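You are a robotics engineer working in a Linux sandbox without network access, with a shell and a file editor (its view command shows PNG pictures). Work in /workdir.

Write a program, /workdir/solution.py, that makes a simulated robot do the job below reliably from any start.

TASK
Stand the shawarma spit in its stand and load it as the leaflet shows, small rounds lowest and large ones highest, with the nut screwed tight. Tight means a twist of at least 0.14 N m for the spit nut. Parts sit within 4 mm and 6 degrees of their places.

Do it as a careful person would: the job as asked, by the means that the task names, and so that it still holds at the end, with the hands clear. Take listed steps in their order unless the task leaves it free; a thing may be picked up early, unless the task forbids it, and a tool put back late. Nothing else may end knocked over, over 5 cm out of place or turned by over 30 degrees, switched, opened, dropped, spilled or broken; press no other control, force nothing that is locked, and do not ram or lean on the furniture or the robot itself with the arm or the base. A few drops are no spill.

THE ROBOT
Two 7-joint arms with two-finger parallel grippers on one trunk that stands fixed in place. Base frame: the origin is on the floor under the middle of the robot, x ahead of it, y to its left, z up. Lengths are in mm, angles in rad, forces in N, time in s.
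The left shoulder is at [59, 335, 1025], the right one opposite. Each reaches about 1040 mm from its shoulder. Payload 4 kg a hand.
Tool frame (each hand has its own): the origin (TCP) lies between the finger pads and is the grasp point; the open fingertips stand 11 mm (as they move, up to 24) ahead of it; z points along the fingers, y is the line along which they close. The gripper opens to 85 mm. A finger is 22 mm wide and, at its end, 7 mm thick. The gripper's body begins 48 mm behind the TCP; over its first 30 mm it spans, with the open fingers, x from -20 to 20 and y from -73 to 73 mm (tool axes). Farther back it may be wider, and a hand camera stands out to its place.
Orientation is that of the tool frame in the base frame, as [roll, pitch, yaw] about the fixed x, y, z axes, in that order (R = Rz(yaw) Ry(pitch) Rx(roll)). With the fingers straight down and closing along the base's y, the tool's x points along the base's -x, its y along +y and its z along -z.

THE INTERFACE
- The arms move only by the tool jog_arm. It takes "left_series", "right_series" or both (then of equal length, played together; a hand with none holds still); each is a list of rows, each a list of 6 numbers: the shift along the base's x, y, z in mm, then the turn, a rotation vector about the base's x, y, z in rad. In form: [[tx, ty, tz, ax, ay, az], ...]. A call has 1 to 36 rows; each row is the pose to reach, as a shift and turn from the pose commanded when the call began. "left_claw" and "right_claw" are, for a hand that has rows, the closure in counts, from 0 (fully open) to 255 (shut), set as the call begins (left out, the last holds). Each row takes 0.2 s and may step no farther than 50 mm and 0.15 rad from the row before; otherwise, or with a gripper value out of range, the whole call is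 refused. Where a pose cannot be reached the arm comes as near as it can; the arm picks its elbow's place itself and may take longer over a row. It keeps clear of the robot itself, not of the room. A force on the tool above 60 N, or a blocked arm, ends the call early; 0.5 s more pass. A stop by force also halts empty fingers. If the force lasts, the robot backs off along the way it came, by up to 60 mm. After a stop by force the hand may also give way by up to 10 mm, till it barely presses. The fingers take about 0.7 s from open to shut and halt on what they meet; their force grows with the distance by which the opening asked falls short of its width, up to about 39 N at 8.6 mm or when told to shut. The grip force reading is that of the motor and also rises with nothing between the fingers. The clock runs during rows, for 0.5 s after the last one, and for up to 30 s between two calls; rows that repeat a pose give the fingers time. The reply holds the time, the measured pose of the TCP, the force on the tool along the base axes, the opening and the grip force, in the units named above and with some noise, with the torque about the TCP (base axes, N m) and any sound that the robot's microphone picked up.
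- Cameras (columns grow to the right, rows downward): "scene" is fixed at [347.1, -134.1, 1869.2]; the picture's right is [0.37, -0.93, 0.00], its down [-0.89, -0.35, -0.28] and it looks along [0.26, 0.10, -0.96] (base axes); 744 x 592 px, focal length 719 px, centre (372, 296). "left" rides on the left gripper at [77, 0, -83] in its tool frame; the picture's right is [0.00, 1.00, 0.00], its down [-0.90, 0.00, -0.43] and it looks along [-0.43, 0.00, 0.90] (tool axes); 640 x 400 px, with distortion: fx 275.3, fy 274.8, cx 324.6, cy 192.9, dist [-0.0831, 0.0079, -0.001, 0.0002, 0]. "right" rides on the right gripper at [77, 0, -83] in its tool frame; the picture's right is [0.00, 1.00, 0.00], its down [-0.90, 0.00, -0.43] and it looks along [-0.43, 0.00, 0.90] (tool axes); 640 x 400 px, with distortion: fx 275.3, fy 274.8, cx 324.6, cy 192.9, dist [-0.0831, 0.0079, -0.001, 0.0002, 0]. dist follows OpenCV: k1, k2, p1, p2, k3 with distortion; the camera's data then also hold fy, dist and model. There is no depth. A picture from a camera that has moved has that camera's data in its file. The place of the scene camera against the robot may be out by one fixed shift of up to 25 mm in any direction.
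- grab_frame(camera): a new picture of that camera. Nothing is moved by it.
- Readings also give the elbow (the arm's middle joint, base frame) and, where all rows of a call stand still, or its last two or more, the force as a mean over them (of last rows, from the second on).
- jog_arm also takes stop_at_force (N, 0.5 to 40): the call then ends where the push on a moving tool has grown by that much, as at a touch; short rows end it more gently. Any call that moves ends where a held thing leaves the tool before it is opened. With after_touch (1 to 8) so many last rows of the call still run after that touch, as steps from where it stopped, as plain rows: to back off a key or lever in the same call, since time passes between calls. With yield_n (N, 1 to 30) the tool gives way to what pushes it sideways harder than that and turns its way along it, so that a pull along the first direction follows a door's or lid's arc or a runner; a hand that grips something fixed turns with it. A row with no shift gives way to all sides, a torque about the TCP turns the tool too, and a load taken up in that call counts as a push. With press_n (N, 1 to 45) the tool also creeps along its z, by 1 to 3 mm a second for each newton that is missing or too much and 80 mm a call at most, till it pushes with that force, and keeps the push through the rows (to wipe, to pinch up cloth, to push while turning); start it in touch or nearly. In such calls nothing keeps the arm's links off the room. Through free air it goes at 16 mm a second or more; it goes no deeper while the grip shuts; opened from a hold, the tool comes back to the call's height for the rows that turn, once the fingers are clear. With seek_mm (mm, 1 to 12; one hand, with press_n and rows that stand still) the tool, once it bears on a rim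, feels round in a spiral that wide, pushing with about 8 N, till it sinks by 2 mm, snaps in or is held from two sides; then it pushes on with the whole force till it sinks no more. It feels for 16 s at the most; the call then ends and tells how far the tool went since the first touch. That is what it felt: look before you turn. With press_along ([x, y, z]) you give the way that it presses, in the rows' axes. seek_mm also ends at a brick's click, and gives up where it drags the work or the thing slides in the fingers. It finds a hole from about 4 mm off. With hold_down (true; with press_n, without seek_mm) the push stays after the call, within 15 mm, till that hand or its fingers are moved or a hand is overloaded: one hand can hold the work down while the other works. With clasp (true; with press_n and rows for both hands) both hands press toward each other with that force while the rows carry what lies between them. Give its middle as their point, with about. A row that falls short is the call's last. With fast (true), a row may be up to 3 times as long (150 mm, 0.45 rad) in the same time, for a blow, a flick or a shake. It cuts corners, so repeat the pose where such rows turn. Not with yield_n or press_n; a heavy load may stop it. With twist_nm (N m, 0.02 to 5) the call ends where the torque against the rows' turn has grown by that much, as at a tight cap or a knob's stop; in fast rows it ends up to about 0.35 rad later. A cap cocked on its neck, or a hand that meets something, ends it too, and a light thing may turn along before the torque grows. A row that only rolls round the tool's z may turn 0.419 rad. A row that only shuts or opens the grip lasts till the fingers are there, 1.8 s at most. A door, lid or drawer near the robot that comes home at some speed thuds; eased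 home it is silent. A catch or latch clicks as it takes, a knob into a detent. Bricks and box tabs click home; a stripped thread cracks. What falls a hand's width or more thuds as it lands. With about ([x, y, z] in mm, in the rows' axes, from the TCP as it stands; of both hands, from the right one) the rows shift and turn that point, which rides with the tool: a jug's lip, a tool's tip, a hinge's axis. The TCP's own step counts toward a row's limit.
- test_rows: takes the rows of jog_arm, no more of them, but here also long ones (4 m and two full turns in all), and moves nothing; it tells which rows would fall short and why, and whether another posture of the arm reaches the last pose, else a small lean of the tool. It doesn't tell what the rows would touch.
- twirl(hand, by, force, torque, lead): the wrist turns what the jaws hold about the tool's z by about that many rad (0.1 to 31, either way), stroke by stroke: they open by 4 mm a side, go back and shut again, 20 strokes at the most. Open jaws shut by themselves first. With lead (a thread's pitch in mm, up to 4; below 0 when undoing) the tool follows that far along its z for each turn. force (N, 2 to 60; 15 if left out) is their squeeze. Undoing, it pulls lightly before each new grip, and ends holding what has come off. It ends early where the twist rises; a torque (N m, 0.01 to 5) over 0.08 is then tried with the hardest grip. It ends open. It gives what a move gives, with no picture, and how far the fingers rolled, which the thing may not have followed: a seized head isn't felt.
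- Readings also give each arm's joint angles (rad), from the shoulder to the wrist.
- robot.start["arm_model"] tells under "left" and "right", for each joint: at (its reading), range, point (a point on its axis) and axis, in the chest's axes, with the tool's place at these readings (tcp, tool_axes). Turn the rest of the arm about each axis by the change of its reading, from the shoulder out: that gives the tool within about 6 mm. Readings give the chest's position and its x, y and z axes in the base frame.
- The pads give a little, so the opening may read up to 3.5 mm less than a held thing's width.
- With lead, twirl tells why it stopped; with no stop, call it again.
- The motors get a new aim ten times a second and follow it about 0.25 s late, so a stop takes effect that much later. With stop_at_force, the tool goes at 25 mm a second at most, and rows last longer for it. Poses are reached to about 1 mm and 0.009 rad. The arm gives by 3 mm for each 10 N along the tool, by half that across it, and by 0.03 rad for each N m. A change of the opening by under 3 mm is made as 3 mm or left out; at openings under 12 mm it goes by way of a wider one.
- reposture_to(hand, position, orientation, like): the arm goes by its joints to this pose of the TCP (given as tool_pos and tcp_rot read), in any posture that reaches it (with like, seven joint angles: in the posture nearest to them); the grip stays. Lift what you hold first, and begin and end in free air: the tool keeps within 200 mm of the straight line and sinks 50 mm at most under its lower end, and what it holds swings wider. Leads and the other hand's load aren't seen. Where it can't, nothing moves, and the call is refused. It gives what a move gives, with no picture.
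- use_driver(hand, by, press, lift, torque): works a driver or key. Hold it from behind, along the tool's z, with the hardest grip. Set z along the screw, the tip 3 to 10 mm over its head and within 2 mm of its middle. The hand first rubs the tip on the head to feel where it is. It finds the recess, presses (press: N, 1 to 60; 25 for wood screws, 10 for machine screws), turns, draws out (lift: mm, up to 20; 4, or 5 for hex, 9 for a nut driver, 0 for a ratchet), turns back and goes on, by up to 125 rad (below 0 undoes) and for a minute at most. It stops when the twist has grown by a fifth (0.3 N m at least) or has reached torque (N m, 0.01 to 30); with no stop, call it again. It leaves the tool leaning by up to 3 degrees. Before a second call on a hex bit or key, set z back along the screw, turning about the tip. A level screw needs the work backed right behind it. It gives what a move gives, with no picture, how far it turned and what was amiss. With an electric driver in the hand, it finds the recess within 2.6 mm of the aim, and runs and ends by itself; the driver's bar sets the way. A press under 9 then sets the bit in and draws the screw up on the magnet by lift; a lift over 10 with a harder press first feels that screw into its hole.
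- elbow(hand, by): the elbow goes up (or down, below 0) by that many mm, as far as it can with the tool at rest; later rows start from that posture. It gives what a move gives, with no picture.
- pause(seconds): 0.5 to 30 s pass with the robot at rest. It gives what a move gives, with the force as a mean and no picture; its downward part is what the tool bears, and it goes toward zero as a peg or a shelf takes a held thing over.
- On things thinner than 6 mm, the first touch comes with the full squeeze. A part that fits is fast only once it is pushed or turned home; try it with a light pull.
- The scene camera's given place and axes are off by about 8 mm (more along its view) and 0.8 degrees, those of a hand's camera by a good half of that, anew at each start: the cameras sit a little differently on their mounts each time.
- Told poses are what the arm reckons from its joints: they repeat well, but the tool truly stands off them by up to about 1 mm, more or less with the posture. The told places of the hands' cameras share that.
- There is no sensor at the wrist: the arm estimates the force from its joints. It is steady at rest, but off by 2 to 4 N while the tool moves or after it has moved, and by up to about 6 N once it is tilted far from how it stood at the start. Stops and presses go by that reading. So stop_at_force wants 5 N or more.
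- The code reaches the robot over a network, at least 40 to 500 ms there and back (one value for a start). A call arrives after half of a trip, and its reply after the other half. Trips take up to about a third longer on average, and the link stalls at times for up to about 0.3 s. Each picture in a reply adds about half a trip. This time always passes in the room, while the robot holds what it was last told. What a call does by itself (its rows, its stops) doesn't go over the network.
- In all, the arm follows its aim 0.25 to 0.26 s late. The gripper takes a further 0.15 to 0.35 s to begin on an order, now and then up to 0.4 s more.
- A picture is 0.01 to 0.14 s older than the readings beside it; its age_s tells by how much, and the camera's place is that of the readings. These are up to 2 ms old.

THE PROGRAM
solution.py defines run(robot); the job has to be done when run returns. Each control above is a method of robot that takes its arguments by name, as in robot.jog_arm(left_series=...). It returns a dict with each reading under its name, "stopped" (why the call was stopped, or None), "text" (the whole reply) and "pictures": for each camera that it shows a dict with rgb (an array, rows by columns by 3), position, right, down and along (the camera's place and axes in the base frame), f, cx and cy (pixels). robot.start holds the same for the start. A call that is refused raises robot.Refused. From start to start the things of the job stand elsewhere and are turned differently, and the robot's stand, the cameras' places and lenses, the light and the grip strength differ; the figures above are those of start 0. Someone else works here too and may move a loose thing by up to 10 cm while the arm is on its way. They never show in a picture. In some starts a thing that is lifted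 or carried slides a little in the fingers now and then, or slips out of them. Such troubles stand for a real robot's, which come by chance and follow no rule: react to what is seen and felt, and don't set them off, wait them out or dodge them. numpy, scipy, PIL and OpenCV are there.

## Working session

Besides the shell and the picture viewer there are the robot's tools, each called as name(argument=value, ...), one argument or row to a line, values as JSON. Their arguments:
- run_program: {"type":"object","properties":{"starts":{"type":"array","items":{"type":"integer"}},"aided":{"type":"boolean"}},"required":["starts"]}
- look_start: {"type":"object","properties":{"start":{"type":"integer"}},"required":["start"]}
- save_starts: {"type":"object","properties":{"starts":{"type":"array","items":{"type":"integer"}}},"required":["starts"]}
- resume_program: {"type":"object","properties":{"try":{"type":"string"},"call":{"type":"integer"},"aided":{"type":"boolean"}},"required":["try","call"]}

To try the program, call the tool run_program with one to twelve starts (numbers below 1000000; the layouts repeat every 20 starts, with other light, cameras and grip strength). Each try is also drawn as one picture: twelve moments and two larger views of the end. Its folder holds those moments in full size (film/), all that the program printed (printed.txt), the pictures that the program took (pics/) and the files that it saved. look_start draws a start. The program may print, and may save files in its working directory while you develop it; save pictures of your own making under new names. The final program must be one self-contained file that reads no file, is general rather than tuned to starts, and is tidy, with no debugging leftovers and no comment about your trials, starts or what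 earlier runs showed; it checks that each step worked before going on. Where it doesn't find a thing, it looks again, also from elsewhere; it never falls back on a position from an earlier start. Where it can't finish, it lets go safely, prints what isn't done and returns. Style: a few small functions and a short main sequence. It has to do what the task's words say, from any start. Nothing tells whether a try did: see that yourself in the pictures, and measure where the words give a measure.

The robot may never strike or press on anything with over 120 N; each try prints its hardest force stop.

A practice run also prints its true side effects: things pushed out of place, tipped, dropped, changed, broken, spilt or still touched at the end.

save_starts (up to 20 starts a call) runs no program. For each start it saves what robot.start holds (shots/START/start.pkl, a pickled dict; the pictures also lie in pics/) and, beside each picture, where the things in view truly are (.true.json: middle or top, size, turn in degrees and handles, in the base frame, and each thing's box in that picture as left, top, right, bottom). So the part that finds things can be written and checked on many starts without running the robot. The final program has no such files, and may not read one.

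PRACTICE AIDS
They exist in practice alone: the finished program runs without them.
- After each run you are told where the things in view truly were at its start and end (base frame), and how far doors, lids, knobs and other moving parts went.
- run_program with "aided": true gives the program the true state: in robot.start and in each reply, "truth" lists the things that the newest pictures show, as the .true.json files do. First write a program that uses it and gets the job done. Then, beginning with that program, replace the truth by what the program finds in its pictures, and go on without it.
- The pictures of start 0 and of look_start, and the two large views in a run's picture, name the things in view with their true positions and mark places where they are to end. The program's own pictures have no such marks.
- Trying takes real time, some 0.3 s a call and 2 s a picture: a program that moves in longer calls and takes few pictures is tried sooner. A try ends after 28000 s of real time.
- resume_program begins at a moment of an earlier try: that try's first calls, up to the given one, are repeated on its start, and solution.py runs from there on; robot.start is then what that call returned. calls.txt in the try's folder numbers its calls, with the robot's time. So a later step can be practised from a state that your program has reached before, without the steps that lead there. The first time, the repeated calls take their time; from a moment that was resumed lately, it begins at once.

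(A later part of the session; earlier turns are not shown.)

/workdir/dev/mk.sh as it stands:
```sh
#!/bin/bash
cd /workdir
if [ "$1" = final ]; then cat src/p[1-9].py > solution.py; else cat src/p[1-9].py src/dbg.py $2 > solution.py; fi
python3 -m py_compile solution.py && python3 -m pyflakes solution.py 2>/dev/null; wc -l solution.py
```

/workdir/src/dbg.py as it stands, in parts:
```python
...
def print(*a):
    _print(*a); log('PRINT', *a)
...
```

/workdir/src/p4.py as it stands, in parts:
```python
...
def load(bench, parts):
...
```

```bash
cd /workdir; cat src/p4.py src/dbg.py
```

```text
# ---------------------------------------------------------------- the spit

def find_held_spit(arm, watcher, held):
    """The pose of the spit in the tool frame; it may have slid down between the pads."""
    pose, view = arm.absolute(held), watcher.look()
    require(arm.holding, 'the spit slipped out of the fingers')
    frame = np.array([np.cross(UP, arm.axes[:, 1]), arm.axes[:, 1], UP])
    pose[0] -= 20 * UP
    pose = find('flange', FLANGE, around(pose, (4, 0, 26), 1, frame), [view], leeway(frame[::2]), 0.2)
    return arm.relative(pose)


def stand_spit(bench):
    spit, holder = find_spit(bench.views, bench.table)
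    arm, watcher = bench.hands_for(spit[0])
    watcher.go(watcher.stance((560, 200, 1000), 35, 70), (bench.socket[0] + watcher.own(-80, 100, 126), watcher.leaning(50, 70)))
    axes = arm.leaning(25, 55)
    before = spit[0] + 73 * UP - 70 * axes[:, 2]
    arm.opening = OPEN
    arm.go((np.r_[before[:2], arm.place[2]], axes), (before, axes))
    views = bench.look()
    spit = find('spit', SHAFT, around(spit, (30, 30, 0), 2), views, leeway(FLAT, 0.005 * FLAT))
    bench.socket = fit(SOCKET, bench.socket, views, leeway(FLAT, 0.01 * FLAT))
    arm.go((spit[0] + 73 * spit[1] - 8 * axes[:, 2], axes), step=10, stop_at_force=10)
    arm.grip(0)
    held = arm.relative(spit)
    arm.shift(55 * UP, step=10)
    held = find_held_spit(arm, watcher, held)
    twist = (np.arctan2(np.cross(holder[1], bench.socket[1])[2], holder[1] @ bench.socket[1]) + np.pi / 4) % (np.pi / 2) - np.pi / 4
    seat = bench.socket[0] + 3 * UP
    arm.go((np.r_[arm.place[:2], seat[2] + 50 - axes[2] @ held[0]], axes), step=10)
    axes = turn(twist * UP) @ axes
    for miss in MISSES:
        arm.go((seat + 50 * UP - axes @ held[0], axes), step=10, stop_at_force=10)
        held = find_held_spit(arm, watcher, held)
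        arm.settle(seat + 36 * UP + miss - axes @ held[0], axes)
        arm.shift(-42 * UP, step=4, stop_at_force=8)
        if arm.absolute(held)[0, 2] < seat[2] + 12:
            break
        arm.shift(15 * UP, step=10)
    else:
        raise Mishap('the spit does not go into the stand')
    arm.grip(40)
    arm.go((arm.place - 60 * axes[:, 2], axes), step=20)
    bench.spit = posed(seat)
    flange = find('spit in the stand', FLANGE, around(bench.spit, (2, 2, 12), 1), bench.look(), leeway(AXES), 0.2)
    require(abs(flange[0, 2] - seat[2]) < 3, 'the spit is not down in its socket')
    bench.top = seat[2] + 3
    watcher.go(watcher.stance((560, 200, 1000), 35, 70))
    for each in bench.arms:
        each.home()


# ---------------------------------------------------------------- loading

MISSES = np.array([(0, 0, 0), (0, 0, 0), (1.5, 0, 0), (-1.5, 0, 0), (0, 1.5, 0), (0, -1.5, 0)])
HOVER = 12


def grasp(arm, part, pose, table):
    """The stance that takes a part, the way from which it is looked at first, and the opening for it."""
    if part in ROUNDS:
        across = -np.sign(pose[1, 1]) * pose[1]
        ahead = unit(np.cross(UP, across))
        z = np.sin(np.pi / 3) * ahead - np.cos(np.pi / 3) * np.cross(across, ahead)
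        return pose[0] - (part.radius - 0.5) * z, np.column_stack([np.cross(across, z), across, z]), -50 * z, part.height + 8
    axes = arm.leaning(30, 42)
    place = np.r_[pose[0, :2], table + (14 if part is TOMATO else 11)] - axes @ [-4, 0, 15]
    return place, axes, 60 * UP, 2 * part.radius + 16


def take(bench, arm, part, pose):
    """Pick a part up after a close look at it; gives its pose in the tool frame."""
    for _ in range(3):
        place, axes, back, arm.opening = grasp(arm, part, pose, bench.table)
        arm.go((place + back + 90 * UP, axes), (place + back, axes))
        expected, pose = pose, find_again(part, pose, bench.look())
        if np.linalg.norm(pose[0] - expected[0]) < 25:
            break
        arm.shift(90 * UP)
    place, axes, back, _ = grasp(arm, part, pose, bench.table)
    arm.settle(place + back, axes)
    arm.go((place, axes), step=8, stop_at_force=8)
    arm.grip(part.squeeze)
    require(arm.holding, f'the fingers missed the {part.name}')
    return arm.relative(pose)


def carry(bench, arm, part, held):
    """Lift a part and bring it beside the tip of the spit, its hole upright; gives the tool's axes there."""
    level = bench.spit[0] + (TIP + HOVER + part.height / 2) * UP
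    arm.go((arm.place + 50 * UP, arm.axes), step=12)
    require(arm.holding, f'the {part.name} slipped out of the fingers')
    if part in ROUNDS:
        axes, ahead = arm.leaning(28, 90, 90), arm.inward(28)
        way = [(arm.place + (level - arm.absolute(held)[0]) * UP, arm.axes), (level + arm.own(-10, 160, 6) - axes @ held[0], axes)]
    else:
        axes, ahead = arm.leaning(55, 42), arm.inward(55)
        way = [(arm.place + 70 * UP, axes), (level + arm.own(-70, 130, 20) - axes @ held[0], axes)]
    arm.go(*way, (level - (part.radius + 15) * ahead - axes @ held[0], axes), step=35)
    return axes


def find_held(arm, part, held, views):
    """The pose of a part in the tool frame; it may have slid or pivoted between the pads."""
    require(arm.holding, f'the {part.name} slipped out of the fingers')
    frame = arm.axes.T
    if part in ROUNDS:
        guesses, spread = around(arm.absolute(held), (42, 0, 30), 1.5, frame), leeway(frame * [[1], [0.3], [1]])
    else:
        guesses, spread = around(arm.absolute(held), (15, 0, 15), 1, frame), leeway(frame * [[1], [0.5], [1]], 0.03 * frame[::2])
    return arm.relative(find(part.name, part, guesses, views, spread, 0.2))


def thread(bench, arm, part, held, axes):
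    """Set the hole of a held part over the tip of the spit and lower it on; gives its pose in the tool frame."""
    beside = arm.place
    for miss in MISSES:
        views = bench.look()
        held, tip = find_held(arm, part, held, views), find_tip(bench.spit, bench.top, views)
        axis = axes @ held[1] * np.sign(axes[2] @ held[1])
        if axis[2] < 0.993:
            axes = turn(np.cross(axis, UP)) @ axes
        over = tip + miss + (HOVER + part.height / 2) * UP - axes @ held[0]
        arm.go((np.r_[arm.place[:2], over[2]], axes))
        arm.settle(over, axes)
        depth = min(34, tip[2] - bench.top + 1)
        arm.shift(-(HOVER + depth) * UP, step=4, stop_at_force=7)
        sunk = over[2] - HOVER - arm.place[2]
        if not arm.holding or sunk > (4.5 if part is NUT else depth - 4):
            return held
        arm.go((over, axes), (np.r_[beside[:2], over[2]], axes), step=15)
    raise Mishap(f'the {part.name} does not go onto the spit')


def lay(bench, arm, part, held):
    """Lower a threaded part as far as the fingers fit, let it go and draw the hand back."""
    if part in ROUNDS:
        height = max(bench.table + 105, bench.top + part.height / 2 + 24)
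        opening, back = np.clip(2 * (height - bench.top - 16), part.height + 10, OPEN), -45 * arm.axes[:, 2]
    else:
        height = bench.top + part.height / 2 + 1
        opening, back = 2 * part.radius + 16, 40 * UP - 50 * arm.inward(55)
    arm.shift((height - arm.absolute(held)[0, 2]) * UP, step=5, stop_at_force=15 if part in ROUNDS else 7)
    arm.grip(opening)
    arm.go((arm.place + back, arm.axes), step=10)


def on_stack(bench, part):
    """Whether the part shows on top of the stack."""
    seat = posed(np.r_[bench.spit[0, :2], bench.top + part.height / 2])
    pose, score = search(part, around(seat, (3, 3, 18), 1.5), bench.look(), leeway(AXES))
    return score > 0.2 and abs(pose[0, 2] - seat[0, 2]) < 5


def knurl(arm, held):
    """Where the nut is, and the phase of its 24 knurls."""
    view = arm.look()
    pose = find('nut', NUT, around(held, (4, 4, 0), 1), [view], leeway(0.5 * FLAT))
    ring = sample(view.smooth, view.project(pose[0] + 7 * UP + 13.2 * spokes(UP, 240))[None])[0].sum(1)
    return pose, np.angle(np.fft.rfft(ring)[24])


def screw_nut(bench, arm, watcher, held):
    """Turn the nut down stroke by stroke with the hardest grip, till it stays behind in the turning fingers."""
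    watcher.home()
    nut, seat = arm.absolute(held), bench.spit[0, 2] + SHOULDER + NUT.height / 2
    sweep, stalls, phase = np.linspace(28, -84.5, 18)[::arm.sign] * -1, 0, np.nan
    for stroke in range(36):
        arm.grip(38)
        arm.go(*[(nut[0] - arm.leaning(angle, 42) @ held[0], arm.leaning(angle, 42)) for angle in sweep[::-1]
                 if stroke or arm.sign * (55 - angle) > 0])
        if stroke > 14:
            before, (_, phase) = phase, knurl(arm, nut)
            stalls = stalls + 1 if np.cos(phase - before) > 0.3 else 0
            if stalls == 2:
                break
        arm.grip(0)
        require(arm.holding, 'the fingers missed the nut')
        way = []
        for angle in sweep[1:]:
            nut[0, 2] = max(seat, nut[0, 2] - abs(sweep[1] - sweep[0]) / 360)
            way.append((nut[0] - arm.leaning(angle, 42) @ held[0], arm.leaning(angle, 42)))
        arm.go(*way)
    arm.go((arm.place + 45 * UP, arm.axes), step=15)
    require(stalls == 2, 'the nut does not come tight')


def load(bench, parts):
    part = parts[0]
    for _ in range(5):
        mine = [entry for entry in bench.found if entry[0] is part]
        try:
            require(mine, f'the {part.name} is not to be seen')
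            pose = mine[0][1]
            bench.found = [entry for entry in bench.found if entry is not mine[0]]
            arm, watcher = bench.hands_for(pose[0])
            arm.home()
            bench.watch(watcher)
            held = take(bench, arm, part, pose)
            axes = carry(bench, arm, part, held)
            held = thread(bench, arm, part, held, axes)
            if part is NUT:
                screw_nut(bench, arm, watcher, held)
            else:
                lay(bench, arm, part, held)
            if part is NUT or on_stack(bench, part):
                bench.top += part.height
                arm.go((arm.place + arm.own(-10, 100, 0), arm.axes))
                return
            raise Mishap(f'the {part.name} is not on the stack')
        except Mishap as mishap:
            print(mishap)
            for arm in bench.arms:
                arm.grip(min(OPEN, arm.opening + 15))
                arm.home()
            bench.survey()
            bench.found = find_parts(parts, bench.views, bench.table)
    raise Mishap(f'the {part.name} is not on the spit')


def run(robot):
    bench, parts = Bench(robot), ROUNDS + TOPS
    try:
        bench.get_bearings()
        bench.found = find_parts(parts, bench.views, bench.table)
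        stand_spit(bench)
        while parts:
            load(bench, parts)
            parts.pop(0)
    except Mishap as mishap:
        print(mishap, '- not done:', ', '.join(part.name for part in parts))
    for arm in bench.arms:
        arm.home()


# ---- development logging
import pickle, time, traceback, inspect
np.set_printoptions(precision=2, suppress=True, linewidth=220)
_S = dict(f=None, n=0, views=[], truth={}, clock=0, bench=None)
def log(*a):
    if _S['f'] is None: _S['f'] = open('log.txt', 'w')
    __builtins__['print'](*a, file=_S['f'], flush=True) if isinstance(__builtins__, dict) else __builtins__.print(*a, file=_S['f'], flush=True)
_print = print
def print(*a):
    _print(*a); log('PRINT', *a)
def _where(skip=('go', 'move', 'shift', 'settle', 'grip', 'find', 'search', '_search', '_fit', 'call', '_look', 'look', '<listcomp>', '<genexpr>')):
    f = inspect.currentframe().f_back.f_back
    while f and f.f_code.co_name in skip: f = f.f_back
    return f'{f.f_code.co_name}:{f.f_lineno}'
class _Spy:
    def __init__(s, r): s.r = r; s.start = r.start; s.Refused = r.Refused
    def __getattr__(s, name):
        def call(**k):
            _S['n'] += 1
            r = getattr(s.r, name)(**k)
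            _S['clock'] = r.get('clock', _S['clock'])
            if r.get('truth'): _S['truth'] = r['truth']
            if name != 'grab_frame':
                sd = k.get('hand') or ('left' if 'left_series' in k else 'right')
                ex = [l[:110] for l in r['text'].split('\n') if 'heard' in l or 'out of reach' in l]
                log(f"{_S['n']:4d} {r['clock']:6.1f} {name[:3]} {_where():22s} {sd[0]}", np.array(r[sd + '_tool_pos']), 'F', np.array(r[sd + '_wrist_force']).round(0), 'w', r[sd + '_gripper_width'], r[sd + '_grasp_force'],
                    'q', np.array(r[sd + '_joint angles']).round(1), ('STOP ' + r['stopped'][:100]) if r['stopped'] else '', *ex)
            return r
        return call
_look0, _search0, _run0 = Arm.look, search, run
def _look(self):
    v = _look0(self); v.n = _S['n']
    _S['views'].append(dict(n=_S['n'], side=self.side, tool=self.place, axes=self.axes, opening=self.opening, where=_where(), truth=_S['truth']))
    pickle.dump(dict(views=_S['views'], cal={a.side: (a.mount, a.grey) for a in _S['bench'].arms}), open('views.pkl', 'wb'))
    return v
Arm.look = _look
def _search(shape, guesses, views, spread, *a, **k):
    t = time.time(); pose, score = _search0(shape, guesses, views, spread, *a, **k)
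    name = getattr(shape, 'name', type(shape).__name__); note = ''
    key = 'shawarma' if name in ('Spike', 'Rod') or 'flange' in name else name.split()[-1] if name.split()[0] in ('top', 'spit') else name.split()[0]
    T = sorted([x for x in _S['truth'] if key in x['name']], key=lambda x: np.linalg.norm(np.array(x['centre']) - pose[0]))
    if T: note = f"true {T[0]['centre']} tilt {T[0]['tilt']} err {(pose[0] - T[0]['centre'] + (100 * pose[1] if key == 'shawarma' else 0)).round(1)}"
    if name == 'Spike': note += f' tip {pose[0] + TIP * pose[1]}'
    log(f'     see {_where():18s} {name}', pose[0].round(1), pose[1], f'score {score:.2f}', [getattr(v, 'n', 0) for v in views[:2]], f'{time.time() - t:.1f}s', note)
    return pose, score
search = _search
_init0 = Bench.__init__
def _init(self, robot): _init0(self, robot); _S['bench'] = self
Bench.__init__ = _init
_parts0 = find_parts
def find_parts(*a, **k):
    found = _parts0(*a, **k)
    for e in found: log('     found', e[0].name, e[1][0].round(1), e[1][1])
    return found
def run(robot):
    try: _run0(_Spy(robot))
    except BaseException: log(traceback.format_exc()); raise
```

```bash
cd /workdir; dev/mk.sh
```

```text
894 solution.py
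```

run_program(
  starts=[2,4,5,0],
  aided=true,
)

```text
start 2: the program ran to its end; ended at 1252 s after 586 calls; force stops 0; side effects: none; picture: runs/014_start2/film.png
truly, at the start (base frame, mm): shawarma spit middle [625.0, 170.0, 877.0], turned -90.0 degrees; foot plate middle [760.0, -194.0, 787.0], turned 90.0 degrees; small chicken round middle [760.0, 286.0, 789.0], turned 90.0 degrees; small chicken round middle [760.0, -286.0, 789.0], turned 90.0 degrees; fat round middle [760.0, 194.0, 794.0], turned 90.0 degrees; medium chicken round middle [760.0, 240.0, 799.0], turned 180.0 degrees; medium chicken round middle [760.0, -148.0, 799.0], turned 180.0 degrees; medium chicken round middle [760.0, -378.0, 799.0], turned 180.0 degrees; fat round middle [760.0, -332.0, 794.0], turned 90.0 degrees; large chicken round middle [760.0, 332.0, 809.0], turned 90.0 degrees; large chicken round middle [760.0, 148.0, 809.0], turned 90.0 degrees; large chicken round middle [760.0, -240.0, 809.0], turned 90.0 degrees; onion half middle [519.0, -137.0, 750.0], turned -59.0 degrees; cored tomato middle [617.0, -241.0, 757.0], turned -98.0 degrees; top collar middle [518.0, -336.0, 746.0], turned -79.0 degrees; spit nut middle [554.0, 189.0, 747.0], turned -99.0 degrees
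truly, at the end (base frame, mm): shawarma spit middle [690.0, 0.0, 877.0], turned -90.0 degrees; foot plate middle [690.0, 0.0, 783.0], turned 86.0 degrees; small chicken round middle [689.0, 0.0, 807.0], turned -93.0 degrees; small chicken round middle [689.0, -1.0, 793.0], turned 86.0 degrees; medium chicken round middle [689.0, 0.0, 835.0], turned -86.0 degrees; medium chicken round middle [689.0, -1.0, 863.0], turned 88.0 degrees; medium chicken round middle [689.0, -1.0, 849.0], turned 88.0 degrees; fat round middle [689.0, 0.0, 821.0], turned 91.0 degrees; large chicken round middle [452.0, 106.0, 747.0], turned -81.0 degrees; large chicken round middle [689.0, 0.0, 905.0], turned -91.0 degrees; large chicken round middle [691.0, -1.0, 891.0], turned 90.0 degrees; onion half middle [519.0, -137.0, 750.0], turned -59.0 degrees; cored tomato middle [617.0, -241.0, 757.0], turned -98.0 degrees; top collar middle [518.0, -336.0, 746.0], turned -79.0 degrees; spit nut middle [554.0, 189.0, 747.0], turned -99.0 degrees
the large round is not to be seen
the large round is not to be seen
the large round is not to be seen
the large round is not to be seen
the large round is not to be seen
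the large round is not to be seen
the large round is not on the spit - not done: large round, onion half, tomato, top collar, spit nut

start 4: the program ran to its end; ended at 130 s after 57 calls; force stops 0; side effects: none; picture: runs/014_start4/film.png
truly, at the start (base frame, mm): shawarma spit middle [625.0, 170.0, 877.0], turned -90.0 degrees; foot plate middle [760.0, -194.0, 787.0], turned 90.0 degrees; small chicken round middle [760.0, 286.0, 789.0], turned 90.0 degrees; small chicken round middle [760.0, -286.0, 789.0], turned 90.0 degrees; fat round middle [760.0, 194.0, 794.0], turned 90.0 degrees; medium chicken round middle [760.0, 240.0, 799.0], turned -180.0 degrees; medium chicken round middle [760.0, -148.0, 799.0], turned -180.0 degrees; medium chicken round middle [760.0, -378.0, 799.0], turned -180.0 degrees; fat round middle [760.0, -332.0, 794.0], turned 90.0 degrees; large chicken round middle [760.0, 332.0, 809.0], turned 90.0 degrees; large chicken round middle [760.0, 148.0, 809.0], turned 90.0 degrees; large chicken round middle [760.0, -240.0, 809.0], turned 90.0 degrees; onion half middle [543.0, -149.0, 750.0], turned -74.0 degrees; cored tomato middle [647.0, -270.0, 757.0], turned -98.0 degrees; top collar middle [640.0, -368.0, 746.0], turned -53.0 degrees; spit nut middle [637.0, 279.0, 747.0], turned -97.0 degrees
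truly, at the end (base frame, mm): shawarma spit middle [690.0, 0.0, 877.0], turned -90.0 degrees; foot plate middle [760.0, -194.0, 787.0], turned 90.0 degrees; small chicken round middle [760.0, 286.0, 789.0], turned 90.0 degrees; small chicken round middle [760.0, -286.0, 789.0], turned 90.0 degrees; fat round middle [760.0, 194.0, 794.0], turned 90.0 degrees; medium chicken round middle [760.0, 240.0, 799.0], turned -180.0 degrees; medium chicken round middle [760.0, -148.0, 799.0], turned -180.0 degrees; medium chicken round middle [760.0, -378.0, 799.0], turned -180.0 degrees; fat round middle [760.0, -332.0, 794.0], turned 90.0 degrees; large chicken round middle [760.0, 332.0, 809.0], turned 90.0 degrees; large chicken round middle [760.0, 148.0, 809.0], turned 90.0 degrees; large chicken round middle [760.0, -240.0, 809.0], turned 90.0 degrees; onion half middle [543.0, -149.0, 750.0], turned -74.0 degrees; cored tomato middle [647.0, -270.0, 757.0], turned -98.0 degrees; top collar middle [640.0, -368.0, 746.0], turned -53.0 degrees; spit nut middle [637.0, 279.0, 747.0], turned -97.0 degrees
the spit is not down in its socket - not done: foot plate, small round, small round, fat round, medium round, medium round, medium round, fat round, large round, large round, large round, onion half, tomato, top collar, spit nut

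start 5: the program ran to its end; ended at 1123 s after 643 calls; force stops 0; side effects: spit tomato was dropped, not set down; picture: runs/014_start5/film.png
truly, at the start (base frame, mm): shawarma spit middle [625.0, 170.0, 877.0], turned -90.0 degrees; foot plate middle [760.0, -194.0, 787.0], turned 90.0 degrees; small chicken round middle [760.0, 286.0, 789.0], turned 90.0 degrees; small chicken round middle [760.0, -286.0, 789.0], turned 90.0 degrees; fat round middle [760.0, 194.0, 794.0], turned 90.0 degrees; medium chicken round middle [760.0, 240.0, 799.0], turned 180.0 degrees; medium chicken round middle [760.0, -148.0, 799.0], turned 180.0 degrees; medium chicken round middle [760.0, -378.0, 799.0], turned 180.0 degrees; fat round middle [760.0, -332.0, 794.0], turned 90.0 degrees; large chicken round middle [760.0, 332.0, 809.0], turned 90.0 degrees; large chicken round middle [760.0, 148.0, 809.0], turned 90.0 degrees; large chicken round middle [760.0, -240.0, 809.0], turned 90.0 degrees; onion half middle [519.0, -51.0, 750.0], turned -115.0 degrees; cored tomato middle [545.0, -206.0, 757.0], turned -112.0 degrees; top collar middle [647.0, -275.0, 746.0], turned -120.0 degrees; spit nut middle [503.0, 227.0, 747.0], turned -78.0 degrees
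truly, at the end (base frame, mm): shawarma spit middle [690.0, 0.0, 877.0], turned -90.0 degrees; small chicken round middle [690.0, 1.0, 793.0], turned -87.0 degrees; small chicken round middle [689.0, 0.0, 807.0], turned 99.0 degrees; medium chicken round middle [689.0, 1.0, 835.0], turned -90.0 degrees; medium chicken round middle [689.0, -1.0, 849.0], turned 93.0 degrees; medium chicken round middle [689.0, -1.0, 863.0], turned 91.0 degrees; fat round middle [689.0, -1.0, 821.0], turned 97.0 degrees; large chicken round middle [689.0, 0.0, 905.0], turned -83.0 degrees; large chicken round middle [690.0, 1.0, 919.0], turned -88.0 degrees; large chicken round middle [689.0, -1.0, 891.0], turned 92.0 degrees; onion half middle [691.0, 0.0, 936.0], turned -95.0 degrees; cored tomato middle [678.0, -115.0, 757.0], turned -60.0 degrees; top collar middle [645.0, -278.0, 746.0], turned -121.0 degrees; spit nut middle [503.0, 227.0, 747.0], turned -78.0 degrees
the tip of the spit is not to be seen
the tip of the spit is not to be seen
the tip of the spit is not to be seen
the tip of the spit is not to be seen
the tip of the spit is not to be seen
the tomato is not on the spit - not done: tomato, top collar, spit nut

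start 0: the program ran to its end; ended at 168 s after 80 calls; force stops 0; side effects: spit rod is still touched; picture: runs/014_start0/film.png
truly, at the start (base frame, mm): shawarma spit middle [625.0, 170.0, 877.0], turned -90.0 degrees; foot plate middle [760.0, -194.0, 787.0], turned 90.0 degrees; small chicken round middle [760.0, 286.0, 789.0], turned 90.0 degrees; small chicken round middle [760.0, -286.0, 789.0], turned 90.0 degrees; fat round middle [760.0, 194.0, 794.0], turned 90.0 degrees; medium chicken round middle [760.0, 240.0, 799.0], turned 180.0 degrees; medium chicken round middle [760.0, -148.0, 799.0], turned 180.0 degrees; medium chicken round middle [760.0, -378.0, 799.0], turned 180.0 degrees; fat round middle [760.0, -332.0, 794.0], turned 90.0 degrees; large chicken round middle [760.0, 332.0, 809.0], turned 90.0 degrees; large chicken round middle [760.0, 148.0, 809.0], turned 90.0 degrees; large chicken round middle [760.0, -240.0, 809.0], turned 90.0 degrees; onion half middle [574.0, -99.0, 750.0], turned -108.0 degrees; cored tomato middle [618.0, -237.0, 757.0], turned -105.0 degrees; top collar middle [501.0, -261.0, 746.0], turned -92.0 degrees; spit nut middle [649.0, 280.0, 747.0], turned -127.0 degrees
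truly, at the end (base frame, mm): shawarma spit middle [587.0, 267.0, 1079.0], turned -86.0 degrees; foot plate middle [760.0, -194.0, 787.0], turned 90.0 degrees; small chicken round middle [760.0, 286.0, 789.0], turned 90.0 degrees; small chicken round middle [760.0, -286.0, 789.0], turned 90.0 degrees; fat round middle [760.0, 194.0, 794.0], turned 90.0 degrees; medium chicken round middle [760.0, 240.0, 799.0], turned 180.0 degrees; medium chicken round middle [760.0, -148.0, 799.0], turned 180.0 degrees; medium chicken round middle [760.0, -378.0, 799.0], turned 180.0 degrees; fat round middle [760.0, -332.0, 794.0], turned 90.0 degrees; large chicken round middle [760.0, 332.0, 809.0], turned 90.0 degrees; large chicken round middle [760.0, 148.0, 809.0], turned 90.0 degrees; large chicken round middle [760.0, -240.0, 809.0], turned 90.0 degrees; onion half middle [574.0, -99.0, 750.0], turned -108.0 degrees; cored tomato middle [618.0, -237.0, 757.0], turned -105.0 degrees; top collar middle [501.0, -261.0, 746.0], turned -92.0 degrees; spit nut middle [649.0, 280.0, 747.0], turned -127.0 degrees
the spit does not go into the stand - not done: foot plate, small round, small round, fat round, medium round, medium round, medium round, fat round, large round, large round, large round, onion half, tomato, top collar, spit nut
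```

```bash
cd /workdir; cut -c1-200 runs/014_start4/log.txt | tail -60; echo ------; cut -c1-200 runs/014_start0/log.txt | tail -58
```

```text
  13   27.5 jog survey:545             l [ 639.9  419.6 1089.9] F [ 1. -2.  0.] w 85.2 0.1 q [-0.6  0.6 -0.1  1.2 -0.7  1.3  1.6] 
  15   32.2 jog survey:545             l [ 560.8  181.2 1109.9] F [ 2. -1.  0.] w 85.2 0.1 q [ 1.   0.3  0.6  1.6  0.4  1.  -1.1] 
  17   34.6 jog survey:547             l [ 559.6  270.5 1109.5] F [ 3. -2. -0.] w 85.2 0.1 q [ 0.4  0.1  0.3  1.7 -0.1  0.8  0.2] 
  18   39.1 rep reposture:525          l [ 580.2  270.7 1079.5] F [ 2. -3. -1.] w 85.2 0.1 q [-0.6  0.1 -0.6  2.3  0.5 -0.4 -0.3] 
  19   41.8 jog survey:541             r [ 419.6 -329.6 1150.8] F [-0.  1.  0.] w 85.2 0.1 q [ 0.5  0.1  0.6  1.4 -0.1  1.6 -3.1] 
  20   51.7 rep reposture:525          r [ 560.5 -270.3 1109.4] F [-0.  0.  1.] w 85.2 0.1 q [ 0.2  0.1  0.1  1.7 -0.1  0.8  0.1] 
  21   52.6 jog survey:545             r [ 559.3 -269.8 1110.4] F [1. 1. 1.] w 85.2 0.1 q [ 0.2  0.1  0.1  1.7 -0.1  0.8  0.1] 
  23   55.1 jog survey:545             r [ 500.4 -220.  1110.3] F [-2.  1. -1.] w 85.2 0.2 q [ 0.1 -0.1 -0.   2.  -0.2  0.6 -0.6] 
  25   58.8 jog survey:545             r [ 500.  -339.9 1110.4] F [-1.  1. -1.] w 85.2 0.0 q [ 0.2 -0.2  0.2  2.   0.1  0.6  0.9] 
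  27   60.7 jog survey:545             r [ 660.4 -360.5 1089.1] F [-0. -1. -1.] w 85.2 0.1 q [ 0.1  0.5  0.3  1.2 -0.3  1.2  1.4] 
  29   64.7 jog survey:545             r [ 679.7 -209.5 1090.5] F [-1.  1. -0.] w 85.2 0.2 q [ 0.5  0.5  0.7  1.2 -0.5  1.1 -0.5] 
  31   68.2 jog survey:545             r [ 639.2 -419.9 1089.4] F [-1.  2. -1.] w 85.2 0.1 q [-0.4  0.6  0.2  1.2 -0.8  1.4  1.7] 
  33   72.2 jog survey:545             r [ 560.8 -180.8 1111.3] F [-1. -1.  1.] w 85.2 0.0 q [ 1.3  0.3  1.   1.6  0.2  1.  -0.9] 
  35   74.4 jog survey:547             r [ 559.4 -269.4 1109.8] F [-1.  2. -1.] w 85.2 0.1 q [ 0.7  0.1  0.7  1.7 -0.2  0.9  0.2] 
  36   79.0 rep reposture:525          r [ 580.  -269.9 1079.8] F [-0.  1. -1.] w 85.2 0.0 q [ 0.2  0.1  0.2  2.3  0.7 -0.5 -0.5] 
     see seen_tcp:327       Pads [ 2.5  1.4 -4.3] [0. 0. 1.] score 0.87 [0] 0.2s 
     see seen_tcp:327       Pads [-1.6 -2.2 -2.2] [0. 0. 1.] score 0.89 [0] 0.1s 
     see find_stand:378     rim of the tray [689.9  -2.4 758.6] [0. 0. 1.] score 0.68 [4, 22] 0.6s 
     see find_square:372    Square [689.6  -1.  773.8] [ 1. -0.  0.] score 0.54 [4, 22] 0.2s 
     see find_parts:420     onion half [ 542.8 -149.5  749.8] [0. 0. 1.] score 0.74 [4, 22] 1.4s true [543.0, -149.0, 750.0] tilt 0 err [-0.2 -0.5 -0.2]
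     see find_parts:420     tomato [ 646.7 -270.6  756.8] [0. 0. 1.] score 0.74 [4, 22] 1.5s true [647.0, -270.0, 757.0] tilt 0 err [-0.3 -0.6 -0.2]
     see find_parts:420     top collar [ 640.2 -369.3  745.8] [0. 0. 1.] score 0.60 [4, 22] 1.8s true [640.0, -368.0, 746.0] tilt 0 err [ 0.2 -1.3 -0.2]
     see find_parts:420     spit nut [637.3 278.1 747.3] [0. 0. 1.] score 0.55 [4, 22] 1.1s true [637.0, 279.0, 747.0] tilt 0 err [ 0.3 -0.9  0.3]
     found fat round [ 759.8 -332.5  793.3] [0. 1. 0.]
     found large round [ 759.1 -239.8  808.3] [0. 1. 0.]
     found small round [758.6 285.3 788.3] [0. 1. 0.]
     found small round [ 759.  -286.7  788.3] [0. 1. 0.]
     found large round [759.1 147.1 808.3] [0. 1. 0.]
     found medium round [759.2 239.2 798.3] [0. 1. 0.]
     found large round [758.9 331.2 808.3] [0. 1. 0.]
     found medium round [ 759.6 -147.9  798.3] [0. 1. 0.]
     found medium round [ 760.4 -378.7  798.3] [0. 1. 0.]
     found fat round [758.6 193.2 793.3] [0. 1. 0.]
     found foot plate [ 759.3 -194.2  786.8] [0. 1. 0.]
     found onion half [ 542.8 -149.5  749.8] [0. 0. 1.]
     found tomato [ 646.7 -270.6  756.8] [0. 0. 1.]
     found top collar [ 640.2 -369.3  745.8] [0. 0. 1.]
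     found spit nut [637.3 278.1 747.3] [0. 0. 1.]
     see find_spit:384      Rod [624.7 169.6 776.8] [ 0. -0.  1.] score 0.58 [4, 22] 1.1s true [625.0, 170.0, 877.0] tilt 0 err [-0.2 -0.4 -0.2]
     see find_square:372    Square [624.2 169.1 743.9] [ 1. -0.  0.] score 0.69 [4, 22] 0.3s 
  37   92.6 jog stand_spit:617         r [ 608.9 -100.2  899.6] F [-1.  3.  0.] w 85.2 0.0 q [ 0.1  0.8  0.1  2.1  0.9 -1.2 -0.2] 
  38   96.1 jog stand_spit:621         l [572.9 192.6 891.5] F [ 1. -3. -1.] w 85.2 0.0 q [-0.1  0.6 -0.2  2.4  0.3 -0.7  0.1] 
     see stand_spit:623     Rod [624.2 169.4 776.8] [-0.    0.01  1.  ] score 0.65 [39, 40] 0.1s true [625.0, 170.0, 877.0] tilt 0 err [-1.2  0.  -0.2]
  41  100.6 jog stand_spit:625         l [618.1 173.6 853.4] F [ 0. -1.  0.] w 85.2 0.1 q [ 0.   0.7 -0.2  2.2  0.2 -0.8  0.1] 
  42  102.2 jog stand_spit:626         l [618.  173.5 853.3] F [ 0. -2.  0.] w 9.6 19.7 q [ 0.   0.7 -0.2  2.2  0.2 -0.8  0.1] 
  43  104.1 jog stand_spit:628         l [617.  173.5 908.7] F [ 0. -2. -4.] w 9.6 19.9 q [-0.   0.6 -0.2  2.2  0.2 -0.6  0.1] 
     see find_held_spit:610 flange of the spit [622.8 169.5 832.8] [-0.    0.01  1.  ] score 0.49 [44] 0.0s true [624.0, 170.0, 932.0] tilt 0 err [-1.5  0.2  0.8]
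  45  105.2 jog stand_spit:632         l [616.9 173.2 902. ] F [ 1. -3. -3.] w 9.6 19.7 q [-0.   0.6 -0.2  2.2  0.2 -0.6  0.1] 
  46  113.1 jog stand_spit:635         l [684.3   4.2 903.4] F [ 1. -0. -2.] w 9.6 19.5 q [ 0.5  0.7 -0.   1.8 -0.2 -0.4  0.2] 
     see find_held_spit:610 flange of the spit [690.2   0.2 828.9] [-0.01  0.01  1.  ] score 0.39 [47] 0.0s true [691.0, 1.0, 927.0] tilt 1 err [-1.7  0.1  1.9]
  48  114.2 jog stand_spit:637         l [683.3   5.  886.6] F [ 3. -3. -1.] w 9.6 20.0 q [ 0.5  0.8 -0.1  1.8 -0.2 -0.4  0.2] 
  49  115.1 jog stand_spit:637         l [683.8   4.4 887.5] F [ 1. -2. -2.] w 9.6 19.4 q [ 0.5  0.8 -0.1  1.8 -0.2 -0.4  0.2] 
  50  118.1 jog stand_spit:638         l [684.2   3.2 853.5] F [ 0. -4.  1.] w 9.6 20.0 q [ 0.5  0.8 -0.1  1.8 -0.2 -0.5  0.2] STOP stopped in row 11 (left hand): the force on the tool changed by as m
  51  119.6 jog stand_spit:644         l [684.2   3.2 853.6] F [ 0. -4.  1.] w 40.0 0.0 q [ 0.5  0.8 -0.1  1.8 -0.2 -0.5  0.2] 
  52  121.0 jog stand_spit:645         l [639.1  24.4 887.8] F [ 2. -2. -1.] w 40.0 0.2 q [ 0.5  0.7 -0.1  2.  -0.2 -0.5  0.2] 
     see stand_spit:647     flange of the spit [687.   -1.4 781.3] [0. 0. 1.] score 0.30 [53, 54] 0.1s true [690.0, 0.0, 877.0] tilt 0 err [-3.  -1.4  4.3]
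PRINT the spit is not down in its socket - not done: foot plate, small round, small round, fat round, medium round, medium round, medium round, fat round, large round, large round, large round, onion 
  55  124.7 jog home:532               l [ 579.4  269.8 1079.8] F [ 2. -2. -1.] w 40.0 0.1 q [-0.5  0.1 -0.5  2.3  0.6 -0.4 -0.4] 
  56  126.3 rep reposture:525          l [ 580.3  270.  1080.5] F [ 1. -3. -1.] w 40.0 0.0 q [-0.7  0.1 -0.7  2.3  0.5 -0.4 -0.3] 
  57  129.9 jog home:532               r [ 581.1 -270.6 1080.9] F [0. 2. 0.] w 85.2 0.1 q [ 0.1  0.1  0.1  2.3  0.7 -0.5 -0.5] 
------
     found small round [ 757.8 -284.8  789.3] [0. 1. 0.]
     found medium round [759.1 240.1 799.3] [0. 1. 0.]
     found large round [758.6 148.3 809.3] [0. 1. 0.]
     found large round [759.4 332.1 809.3] [0. 1. 0.]
     found medium round [ 757.9 -376.4  799.3] [0. 1. 0.]
     found medium round [ 758.  -146.7  799.3] [0. 1. 0.]
     found fat round [757.8 194.3 794.3] [0. 1. 0.]
     found foot plate [ 758.2 -192.8  787.8] [0. 1. 0.]
     found onion half [573.1 -97.7 750.8] [0. 0. 1.]
     found tomato [ 616.7 -235.5  757.8] [0. 0. 1.]
     found top collar [ 499.6 -259.3  746.8] [0. 0. 1.]
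     found spit nut [648.5 281.  748.3] [0. 0. 1.]
     see find_spit:384      Rod [624.4 170.5 777.8] [-0.  0.  1.] score 0.58 [4, 22] 0.6s true [625.0, 170.0, 877.0] tilt 0 err [-0.6  0.5  0.8]
     see find_square:372    Square [623.6 171.2 745.5] [ 1. -0.  0.] score 0.71 [4, 22] 0.2s 
  37  100.8 jog stand_spit:617         r [608.1 -98.9 900.8] F [-3. -3.  1.] w 85.2 0.0 q [ 0.1  0.8  0.1  2.2  0.9 -1.1 -0.2] 
  38  103.8 jog stand_spit:621         l [572.2 194.3 889.8] F [ 2. -1.  1.] w 85.2 0.0 q [-0.1  0.6 -0.2  2.4  0.3 -0.8  0.1] 
     see stand_spit:623     Rod [624.5 169.9 777.8] [-0. -0.  1.] score 0.67 [39, 40] 0.1s true [625.0, 170.0, 877.0] tilt 0 err [-0.5 -0.3  0.8]
  41  108.3 jog stand_spit:625         l [619.3 172.9 855.3] F [1. 1. 1.] w 85.2 0.0 q [-0.   0.7 -0.2  2.2  0.2 -0.7  0.1] 
  42  110.7 jog stand_spit:626         l [618.5 172.9 855.7] F [2. 1. 0.] w 9.5 38.4 q [-0.   0.7 -0.2  2.2  0.2 -0.8  0.1] 
  43  112.9 jog stand_spit:628         l [618.3 173.2 910.8] F [ 3. -1. -2.] w 9.5 38.7 q [-0.   0.6 -0.3  2.2  0.2 -0.6  0.1] 
     see find_held_spit:610 flange of the spit [625.  169.7 808. ] [ 0. -0.  1.] score 0.32 [44] 0.0s true [625.0, 170.0, 908.0] tilt 0 err [-0.  -0.4 -0. ]
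  45  114.7 jog stand_spit:632         l [618.9 172.5 931.6] F [ 2.  1. -2.] w 9.5 38.9 q [-0.1  0.5 -0.3  2.2  0.3 -0.5  0. ] 
  46  122.8 jog stand_spit:635         l [681.6   3.5 929.7] F [ 1.  0. -2.] w 9.5 38.7 q [ 0.5  0.7 -0.   1.8 -0.2 -0.3  0.2] 
     see find_held_spit:610 flange of the spit [688.7   0.1 831.6] [-0.01  0.    1.  ] score 0.40 [47] 0.0s true [688.0, 0.0, 927.0] tilt 1 err [-0.3  0.2  4.5]
  48  124.3 jog stand_spit:637         l [682.1   2.9 912.1] F [2. 1. 0.] w 9.5 38.9 q [ 0.5  0.7 -0.   1.8 -0.2 -0.4  0.2] 
  49  126.2 jog stand_spit:638         l [683.7   3.3 904.3] F [ 1. -0.  2.] w 9.5 38.7 q [ 0.5  0.7 -0.   1.8 -0.2 -0.4  0.2] STOP stopped in row 5 (left hand): the force on the tool changed by as mu
  50  127.5 jog stand_spit:641         l [682.2   3.  919.7] F [ 2. -0. -4.] w 9.5 39.0 q [ 0.5  0.7 -0.   1.8 -0.2 -0.3  0.2] 
  51  128.6 jog stand_spit:635         l [682.6   2.9 925.2] F [ 0. -0. -1.] w 9.5 38.3 q [ 0.5  0.7 -0.   1.8 -0.2 -0.3  0.2] 
     see find_held_spit:610 flange of the spit [688.   -0.  826.9] [ 0. -0.  1.] score 0.37 [52] 0.0s true [689.0, 0.0, 922.0] tilt 0 err [-0.7 -0.1  4.9]
  53  130.3 jog stand_spit:637         l [682.8   2.8 912.3] F [ 2. -2. -1.] w 9.5 38.7 q [ 0.5  0.7 -0.   1.8 -0.2 -0.4  0.2] 
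  54  132.2 jog stand_spit:638         l [682.8   3.8 904.3] F [ 0. -1.  1.] w 9.5 38.5 q [ 0.5  0.7 -0.   1.8 -0.2 -0.4  0.2] STOP stopped in row 5 (left hand): the force on the tool changed by as mu
  55  133.4 jog stand_spit:641         l [682.6   3.5 919.4] F [ 1. -0. -3.] w 9.5 39.3 q [ 0.5  0.7 -0.   1.8 -0.2 -0.4  0.2] 
  56  134.5 jog stand_spit:635         l [683.3   3.1 926. ] F [ 1. -0. -3.] w 9.5 39.1 q [ 0.5  0.7  0.   1.8 -0.2 -0.3  0.2] 
     see find_held_spit:610 flange of the spit [689.    0.7 822.5] [-0.   -0.01  1.  ] score 0.40 [57] 0.0s true [689.0, 0.0, 924.0] tilt 0 err [-0.2  0.1 -1.5]
  58  136.2 jog stand_spit:637         l [684.6   2.7 916.8] F [ 1. -1. -1.] w 9.5 38.3 q [ 0.5  0.7 -0.   1.8 -0.2 -0.3  0.2] 
  59  138.3 jog stand_spit:638         l [685.    3.  904.2] F [ 1. -1.  1.] w 9.5 38.4 q [ 0.5  0.7 -0.   1.8 -0.2 -0.4  0.2] STOP stopped in row 7 (left hand): the force on the tool changed by as mu
  60  139.5 jog stand_spit:641         l [684.6   2.5 919.8] F [ 2. -0. -2.] w 9.5 39.5 q [ 0.5  0.7 -0.   1.8 -0.2 -0.3  0.2] 
  61  140.9 jog stand_spit:635         l [682.6   2.7 931.2] F [ 1.  1. -3.] w 9.5 38.5 q [ 0.5  0.7  0.   1.8 -0.2 -0.3  0.2] 
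     see find_held_spit:610 flange of the spit [687.9  -0.2 828.3] [-0.  0.  1.] score 0.36 [62] 0.0s true [689.0, -1.0, 929.0] tilt 0 err [-1.6  1.  -0.7]
  63  142.4 jog stand_spit:637         l [682.4   2.5 916.6] F [ 1. -0. -1.] w 9.5 38.5 q [ 0.5  0.7  0.   1.8 -0.2 -0.3  0.2] 
  64  144.4 jog stand_spit:638         l [683.4   2.4 904. ] F [ 3. -1.  2.] w 9.5 38.9 q [ 0.5  0.7 -0.   1.8 -0.2 -0.4  0.2] STOP stopped in row 6 (left hand): the force on the tool changed by as mu
  65  145.6 jog stand_spit:641         l [682.8   2.4 919.2] F [ 2. -1. -3.] w 9.5 38.8 q [ 0.5  0.7  0.   1.8 -0.2 -0.3  0.2] 
  66  146.9 jog stand_spit:635         l [683.9   2.9 930.4] F [ 2. -1. -3.] w 9.5 38.1 q [ 0.5  0.7  0.   1.8 -0.2 -0.3  0.2] 
     see find_held_spit:610 flange of the spit [689.    0.3 827. ] [-0. -0.  1.] score 0.39 [67] 0.0s true [690.0, 0.0, 928.0] tilt 0 err [-1.4  0.3 -1. ]
  68  148.5 jog stand_spit:637         l [683.5   3.7 917. ] F [ 2. -0. -1.] w 9.5 38.8 q [ 0.5  0.7 -0.   1.8 -0.2 -0.3  0.2] 
  69  150.6 jog stand_spit:638         l [684.9   3.7 904.2] F [1. 0. 2.] w 9.5 39.1 q [ 0.5  0.7 -0.   1.8 -0.2 -0.4  0.1] STOP stopped in row 6 (left hand): the force on the tool changed by as much 
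  70  151.8 jog stand_spit:641         l [683.    3.8 919.3] F [ 2.  0. -2.] w 9.5 39.4 q [ 0.5  0.7 -0.   1.8 -0.2 -0.3  0.2] 
  71  153.2 jog stand_spit:635         l [684.    2.4 930.9] F [ 1. -1. -3.] w 9.5 38.6 q [ 0.5  0.7  0.   1.8 -0.2 -0.3  0.2] 
     see find_held_spit:610 flange of the spit [689.4  -0.2 827.4] [-0. -0.  1.] score 0.35 [72] 0.0s true [690.0, -1.0, 928.0] tilt 0 err [-0.8  0.6 -0.6]
  73  154.7 jog stand_spit:637         l [683.7   1.7 917.3] F [ 1. -1. -1.] w 9.5 39.0 q [ 0.5  0.7  0.   1.8 -0.2 -0.3  0.2] 
  74  155.7 jog stand_spit:637         l [683.4   0.1 917. ] F [ 2. -0. -0.] w 9.5 38.6 q [ 0.5  0.7  0.   1.8 -0.2 -0.3  0.2] 
  75  156.8 jog stand_spit:637         l [683.1   1.1 917.2] F [ 1. -0. -1.] w 9.5 38.7 q [ 0.5  0.7 -0.   1.8 -0.2 -0.4  0.2] 
  76  158.9 jog stand_spit:638         l [683.6   3.1 904.2] F [ 2. -0.  2.] w 9.5 39.5 q [ 0.5  0.7 -0.   1.8 -0.2 -0.4  0.1] STOP stopped in row 7 (left hand): the force on the tool changed by as mu
  77  160.1 jog stand_spit:641         l [682.8   1.8 919. ] F [ 2. -0. -3.] w 9.5 38.1 q [ 0.5  0.7 -0.   1.8 -0.2 -0.3  0.2] 
PRINT the spit does not go into the stand - not done: foot plate, small round, small round, fat round, medium round, medium round, medium round, fat round, large round, large round, large round, onion
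  78  163.4 jog home:532               l [ 580.2  270.1 1080. ] F [ 1. -2. -2.] w 9.5 38.6 q [-0.5  0.1 -0.5  2.3  0.6 -0.4 -0.4] 
  79  165.0 rep reposture:525          l [ 580.   269.7 1079.9] F [ 2. -1. -2.] w 9.5 39.4 q [-0.7  0.1 -0.7  2.3  0.5 -0.4 -0.3] 
  80  167.8 jog home:532               r [ 579.6 -270.  1079.7] F [-4.  0.  1.] w 85.2 0.2 q [ 0.1  0.1  0.1  2.3  0.7 -0.5 -0.5] 
```

```bash
cd /workdir; python3 -c "
import pickle,numpy as np
from scipy.spatial.transform import Rotation as R
for s in (0,4,2,5):
  d=pickle.load(open(f'runs/014_start{s}/views.pkl','rb'))
  for v in d['views']:
    if 36<v['n']<76 and (s==0 or v['n']<56):
      t=[x for x in v['truth'] if 'shawarma' in x['name']]
      print(s,v['n'],v['side'],v['where'],[{k:x[k] for k in x if k not in ('box','name','size')} for x in t])
"; grep -n "Square" runs/014_start*/log.txt | cut -c1-150; ls runs/014_start0/pics | tail -12
```

```text
0 39 left stand_spit:622 [{'centre': [625.0, 170.0, 877.0], 'yaw': -90.0, 'tilt': 0, 'foot_top_z': [746.0, 1008.0]}]
0 40 right stand_spit:622 [{'centre': [625.0, 170.0, 877.0], 'yaw': -90.0, 'tilt': 0, 'foot_top_z': [746.0, 1008.0]}]
0 44 right find_held_spit:606 [{'centre': [625.0, 170.0, 908.0], 'yaw': -94.0, 'tilt': 0, 'foot_top_z': [777.0, 1039.0]}]
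0 47 right find_held_spit:606 [{'centre': [688.0, 0.0, 927.0], 'yaw': -94.0, 'tilt': 1, 'foot_top_z': [796.0, 1058.0]}]
0 52 right find_held_spit:606 [{'centre': [689.0, 0.0, 922.0], 'yaw': -94.0, 'tilt': 0, 'foot_top_z': [791.0, 1053.0]}]
0 57 right find_held_spit:606 [{'centre': [689.0, 0.0, 924.0], 'yaw': -95.0, 'tilt': 0, 'foot_top_z': [793.0, 1055.0]}]
0 62 right find_held_spit:606 [{'centre': [689.0, -1.0, 929.0], 'yaw': -95.0, 'tilt': 0, 'foot_top_z': [798.0, 1060.0]}]
0 67 right find_held_spit:606 [{'centre': [690.0, 0.0, 928.0], 'yaw': -95.0, 'tilt': 0, 'foot_top_z': [797.0, 1059.0]}]
0 72 right find_held_spit:606 [{'centre': [690.0, -1.0, 928.0], 'yaw': -95.0, 'tilt': 0, 'foot_top_z': [797.0, 1059.0]}]
4 39 left stand_spit:622 [{'centre': [625.0, 170.0, 877.0], 'yaw': -90.0, 'tilt': 0, 'foot_top_z': [746.0, 1008.0]}]
4 40 right stand_spit:622 [{'centre': [625.0, 170.0, 877.0], 'yaw': -90.0, 'tilt': 0, 'foot_top_z': [746.0, 1008.0]}]
4 44 right find_held_spit:606 [{'centre': [624.0, 170.0, 932.0], 'yaw': -90.0, 'tilt': 0, 'foot_top_z': [801.0, 1063.0]}]
4 47 right find_held_spit:606 [{'centre': [691.0, 1.0, 927.0], 'yaw': -90.0, 'tilt': 1, 'foot_top_z': [796.0, 1058.0]}]
4 53 left stand_spit:647 [{'centre': [690.0, 0.0, 877.0], 'yaw': -90.0, 'tilt': 0, 'foot_top_z': [746.0, 1008.0]}]
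4 54 right stand_spit:647 [{'centre': [690.0, 0.0, 877.0], 'yaw': -90.0, 'tilt': 0, 'foot_top_z': [746.0, 1008.0]}]
2 39 left stand_spit:622 [{'centre': [625.0, 170.0, 877.0], 'yaw': -90.0, 'tilt': 0, 'foot_top_z': [746.0, 1008.0]}]
2 40 right stand_spit:622 [{'centre': [625.0, 170.0, 877.0], 'yaw': -90.0, 'tilt': 0, 'foot_top_z': [746.0, 1008.0]}]
2 44 right find_held_spit:606 [{'centre': [625.0, 171.0, 932.0], 'yaw': -90.0, 'tilt': 0, 'foot_top_z': [801.0, 1063.0]}]
2 47 right find_held_spit:606 [{'centre': [690.0, 0.0, 927.0], 'yaw': -90.0, 'tilt': 0, 'foot_top_z': [796.0, 1058.0]}]
2 53 right find_held_spit:606 [{'centre': [690.0, 0.0, 927.0], 'yaw': -90.0, 'tilt': 0, 'foot_top_z': [795.0, 1058.0]}]
5 39 left stand_spit:622 [{'centre': [625.0, 170.0, 877.0], 'yaw': -90.0, 'tilt': 0, 'foot_top_z': [746.0, 1008.0]}]
5 40 right stand_spit:622 [{'centre': [625.0, 170.0, 877.0], 'yaw': -90.0, 'tilt': 0, 'foot_top_z': [746.0, 1008.0]}]
5 44 right find_held_spit:606 [{'centre': [624.0, 170.0, 933.0], 'yaw': -90.0, 'tilt': 0, 'foot_top_z': [802.0, 1064.0]}]
5 47 right find_held_spit:606 [{'centre': [690.0, 0.0, 925.0], 'yaw': -90.0, 'tilt': 0, 'foot_top_z': [794.0, 1056.0]}]
5 52 left stand_spit:647 [{'centre': [690.0, 0.0, 877.0], 'yaw': -90.0, 'tilt': 0, 'foot_top_z': [746.0, 1008.0]}]
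5 53 right stand_spit:647 [{'centre': [690.0, 0.0, 877.0], 'yaw': -90.0, 'tilt': 0, 'foot_top_z': [746.0, 1008.0]}]
runs/014_start0/log.txt:26:     see find_square:372    Square [688.9   0.8 774.8] [ 1. -0.  0.] score 0.54 [4, 22] 0.3s 
runs/014_start0/log.txt:47:     see find_square:372    Square [623.6 171.2 745.5] [ 1. -0.  0.] score 0.71 [4, 22] 0.2s 
runs/014_start2/log.txt:26:     see find_square:372    Square [689.9   0.4 774.1] [ 1. -0.  0.] score 0.57 [4, 22] 0.2s 
runs/014_start2/log.txt:47:     see find_square:372    Square [624.6 170.9 744.9] [ 1. -0.  0.] score 0.70 [4, 22] 0.2s 
runs/014_start4/log.txt:26:     see find_square:372    Square [689.6  -1.  773.8] [ 1. -0.  0.] score 0.54 [4, 22] 0.2s 
runs/014_start4/log.txt:47:     see find_square:372    Square [624.2 169.1 743.9] [ 1. -0.  0.] score 0.69 [4, 22] 0.3s 
runs/014_start5/log.txt:26:     see find_square:372    Square [690.1  -1.5 772.9] [1. 0. 0.] score 0.56 [4, 22] 0.2s 
runs/014_start5/log.txt:47:     see find_square:372    Square [624.3 169.  743.5] [1. 0. 0.] score 0.67 [4, 22] 0.2s 
061_right.json
061_right.png
066_right.json
066_right.png
072_right.json
072_right.png
078_right.json
078_right.png
084_right.json
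084_right.png
089_right.json
089_right.png
```

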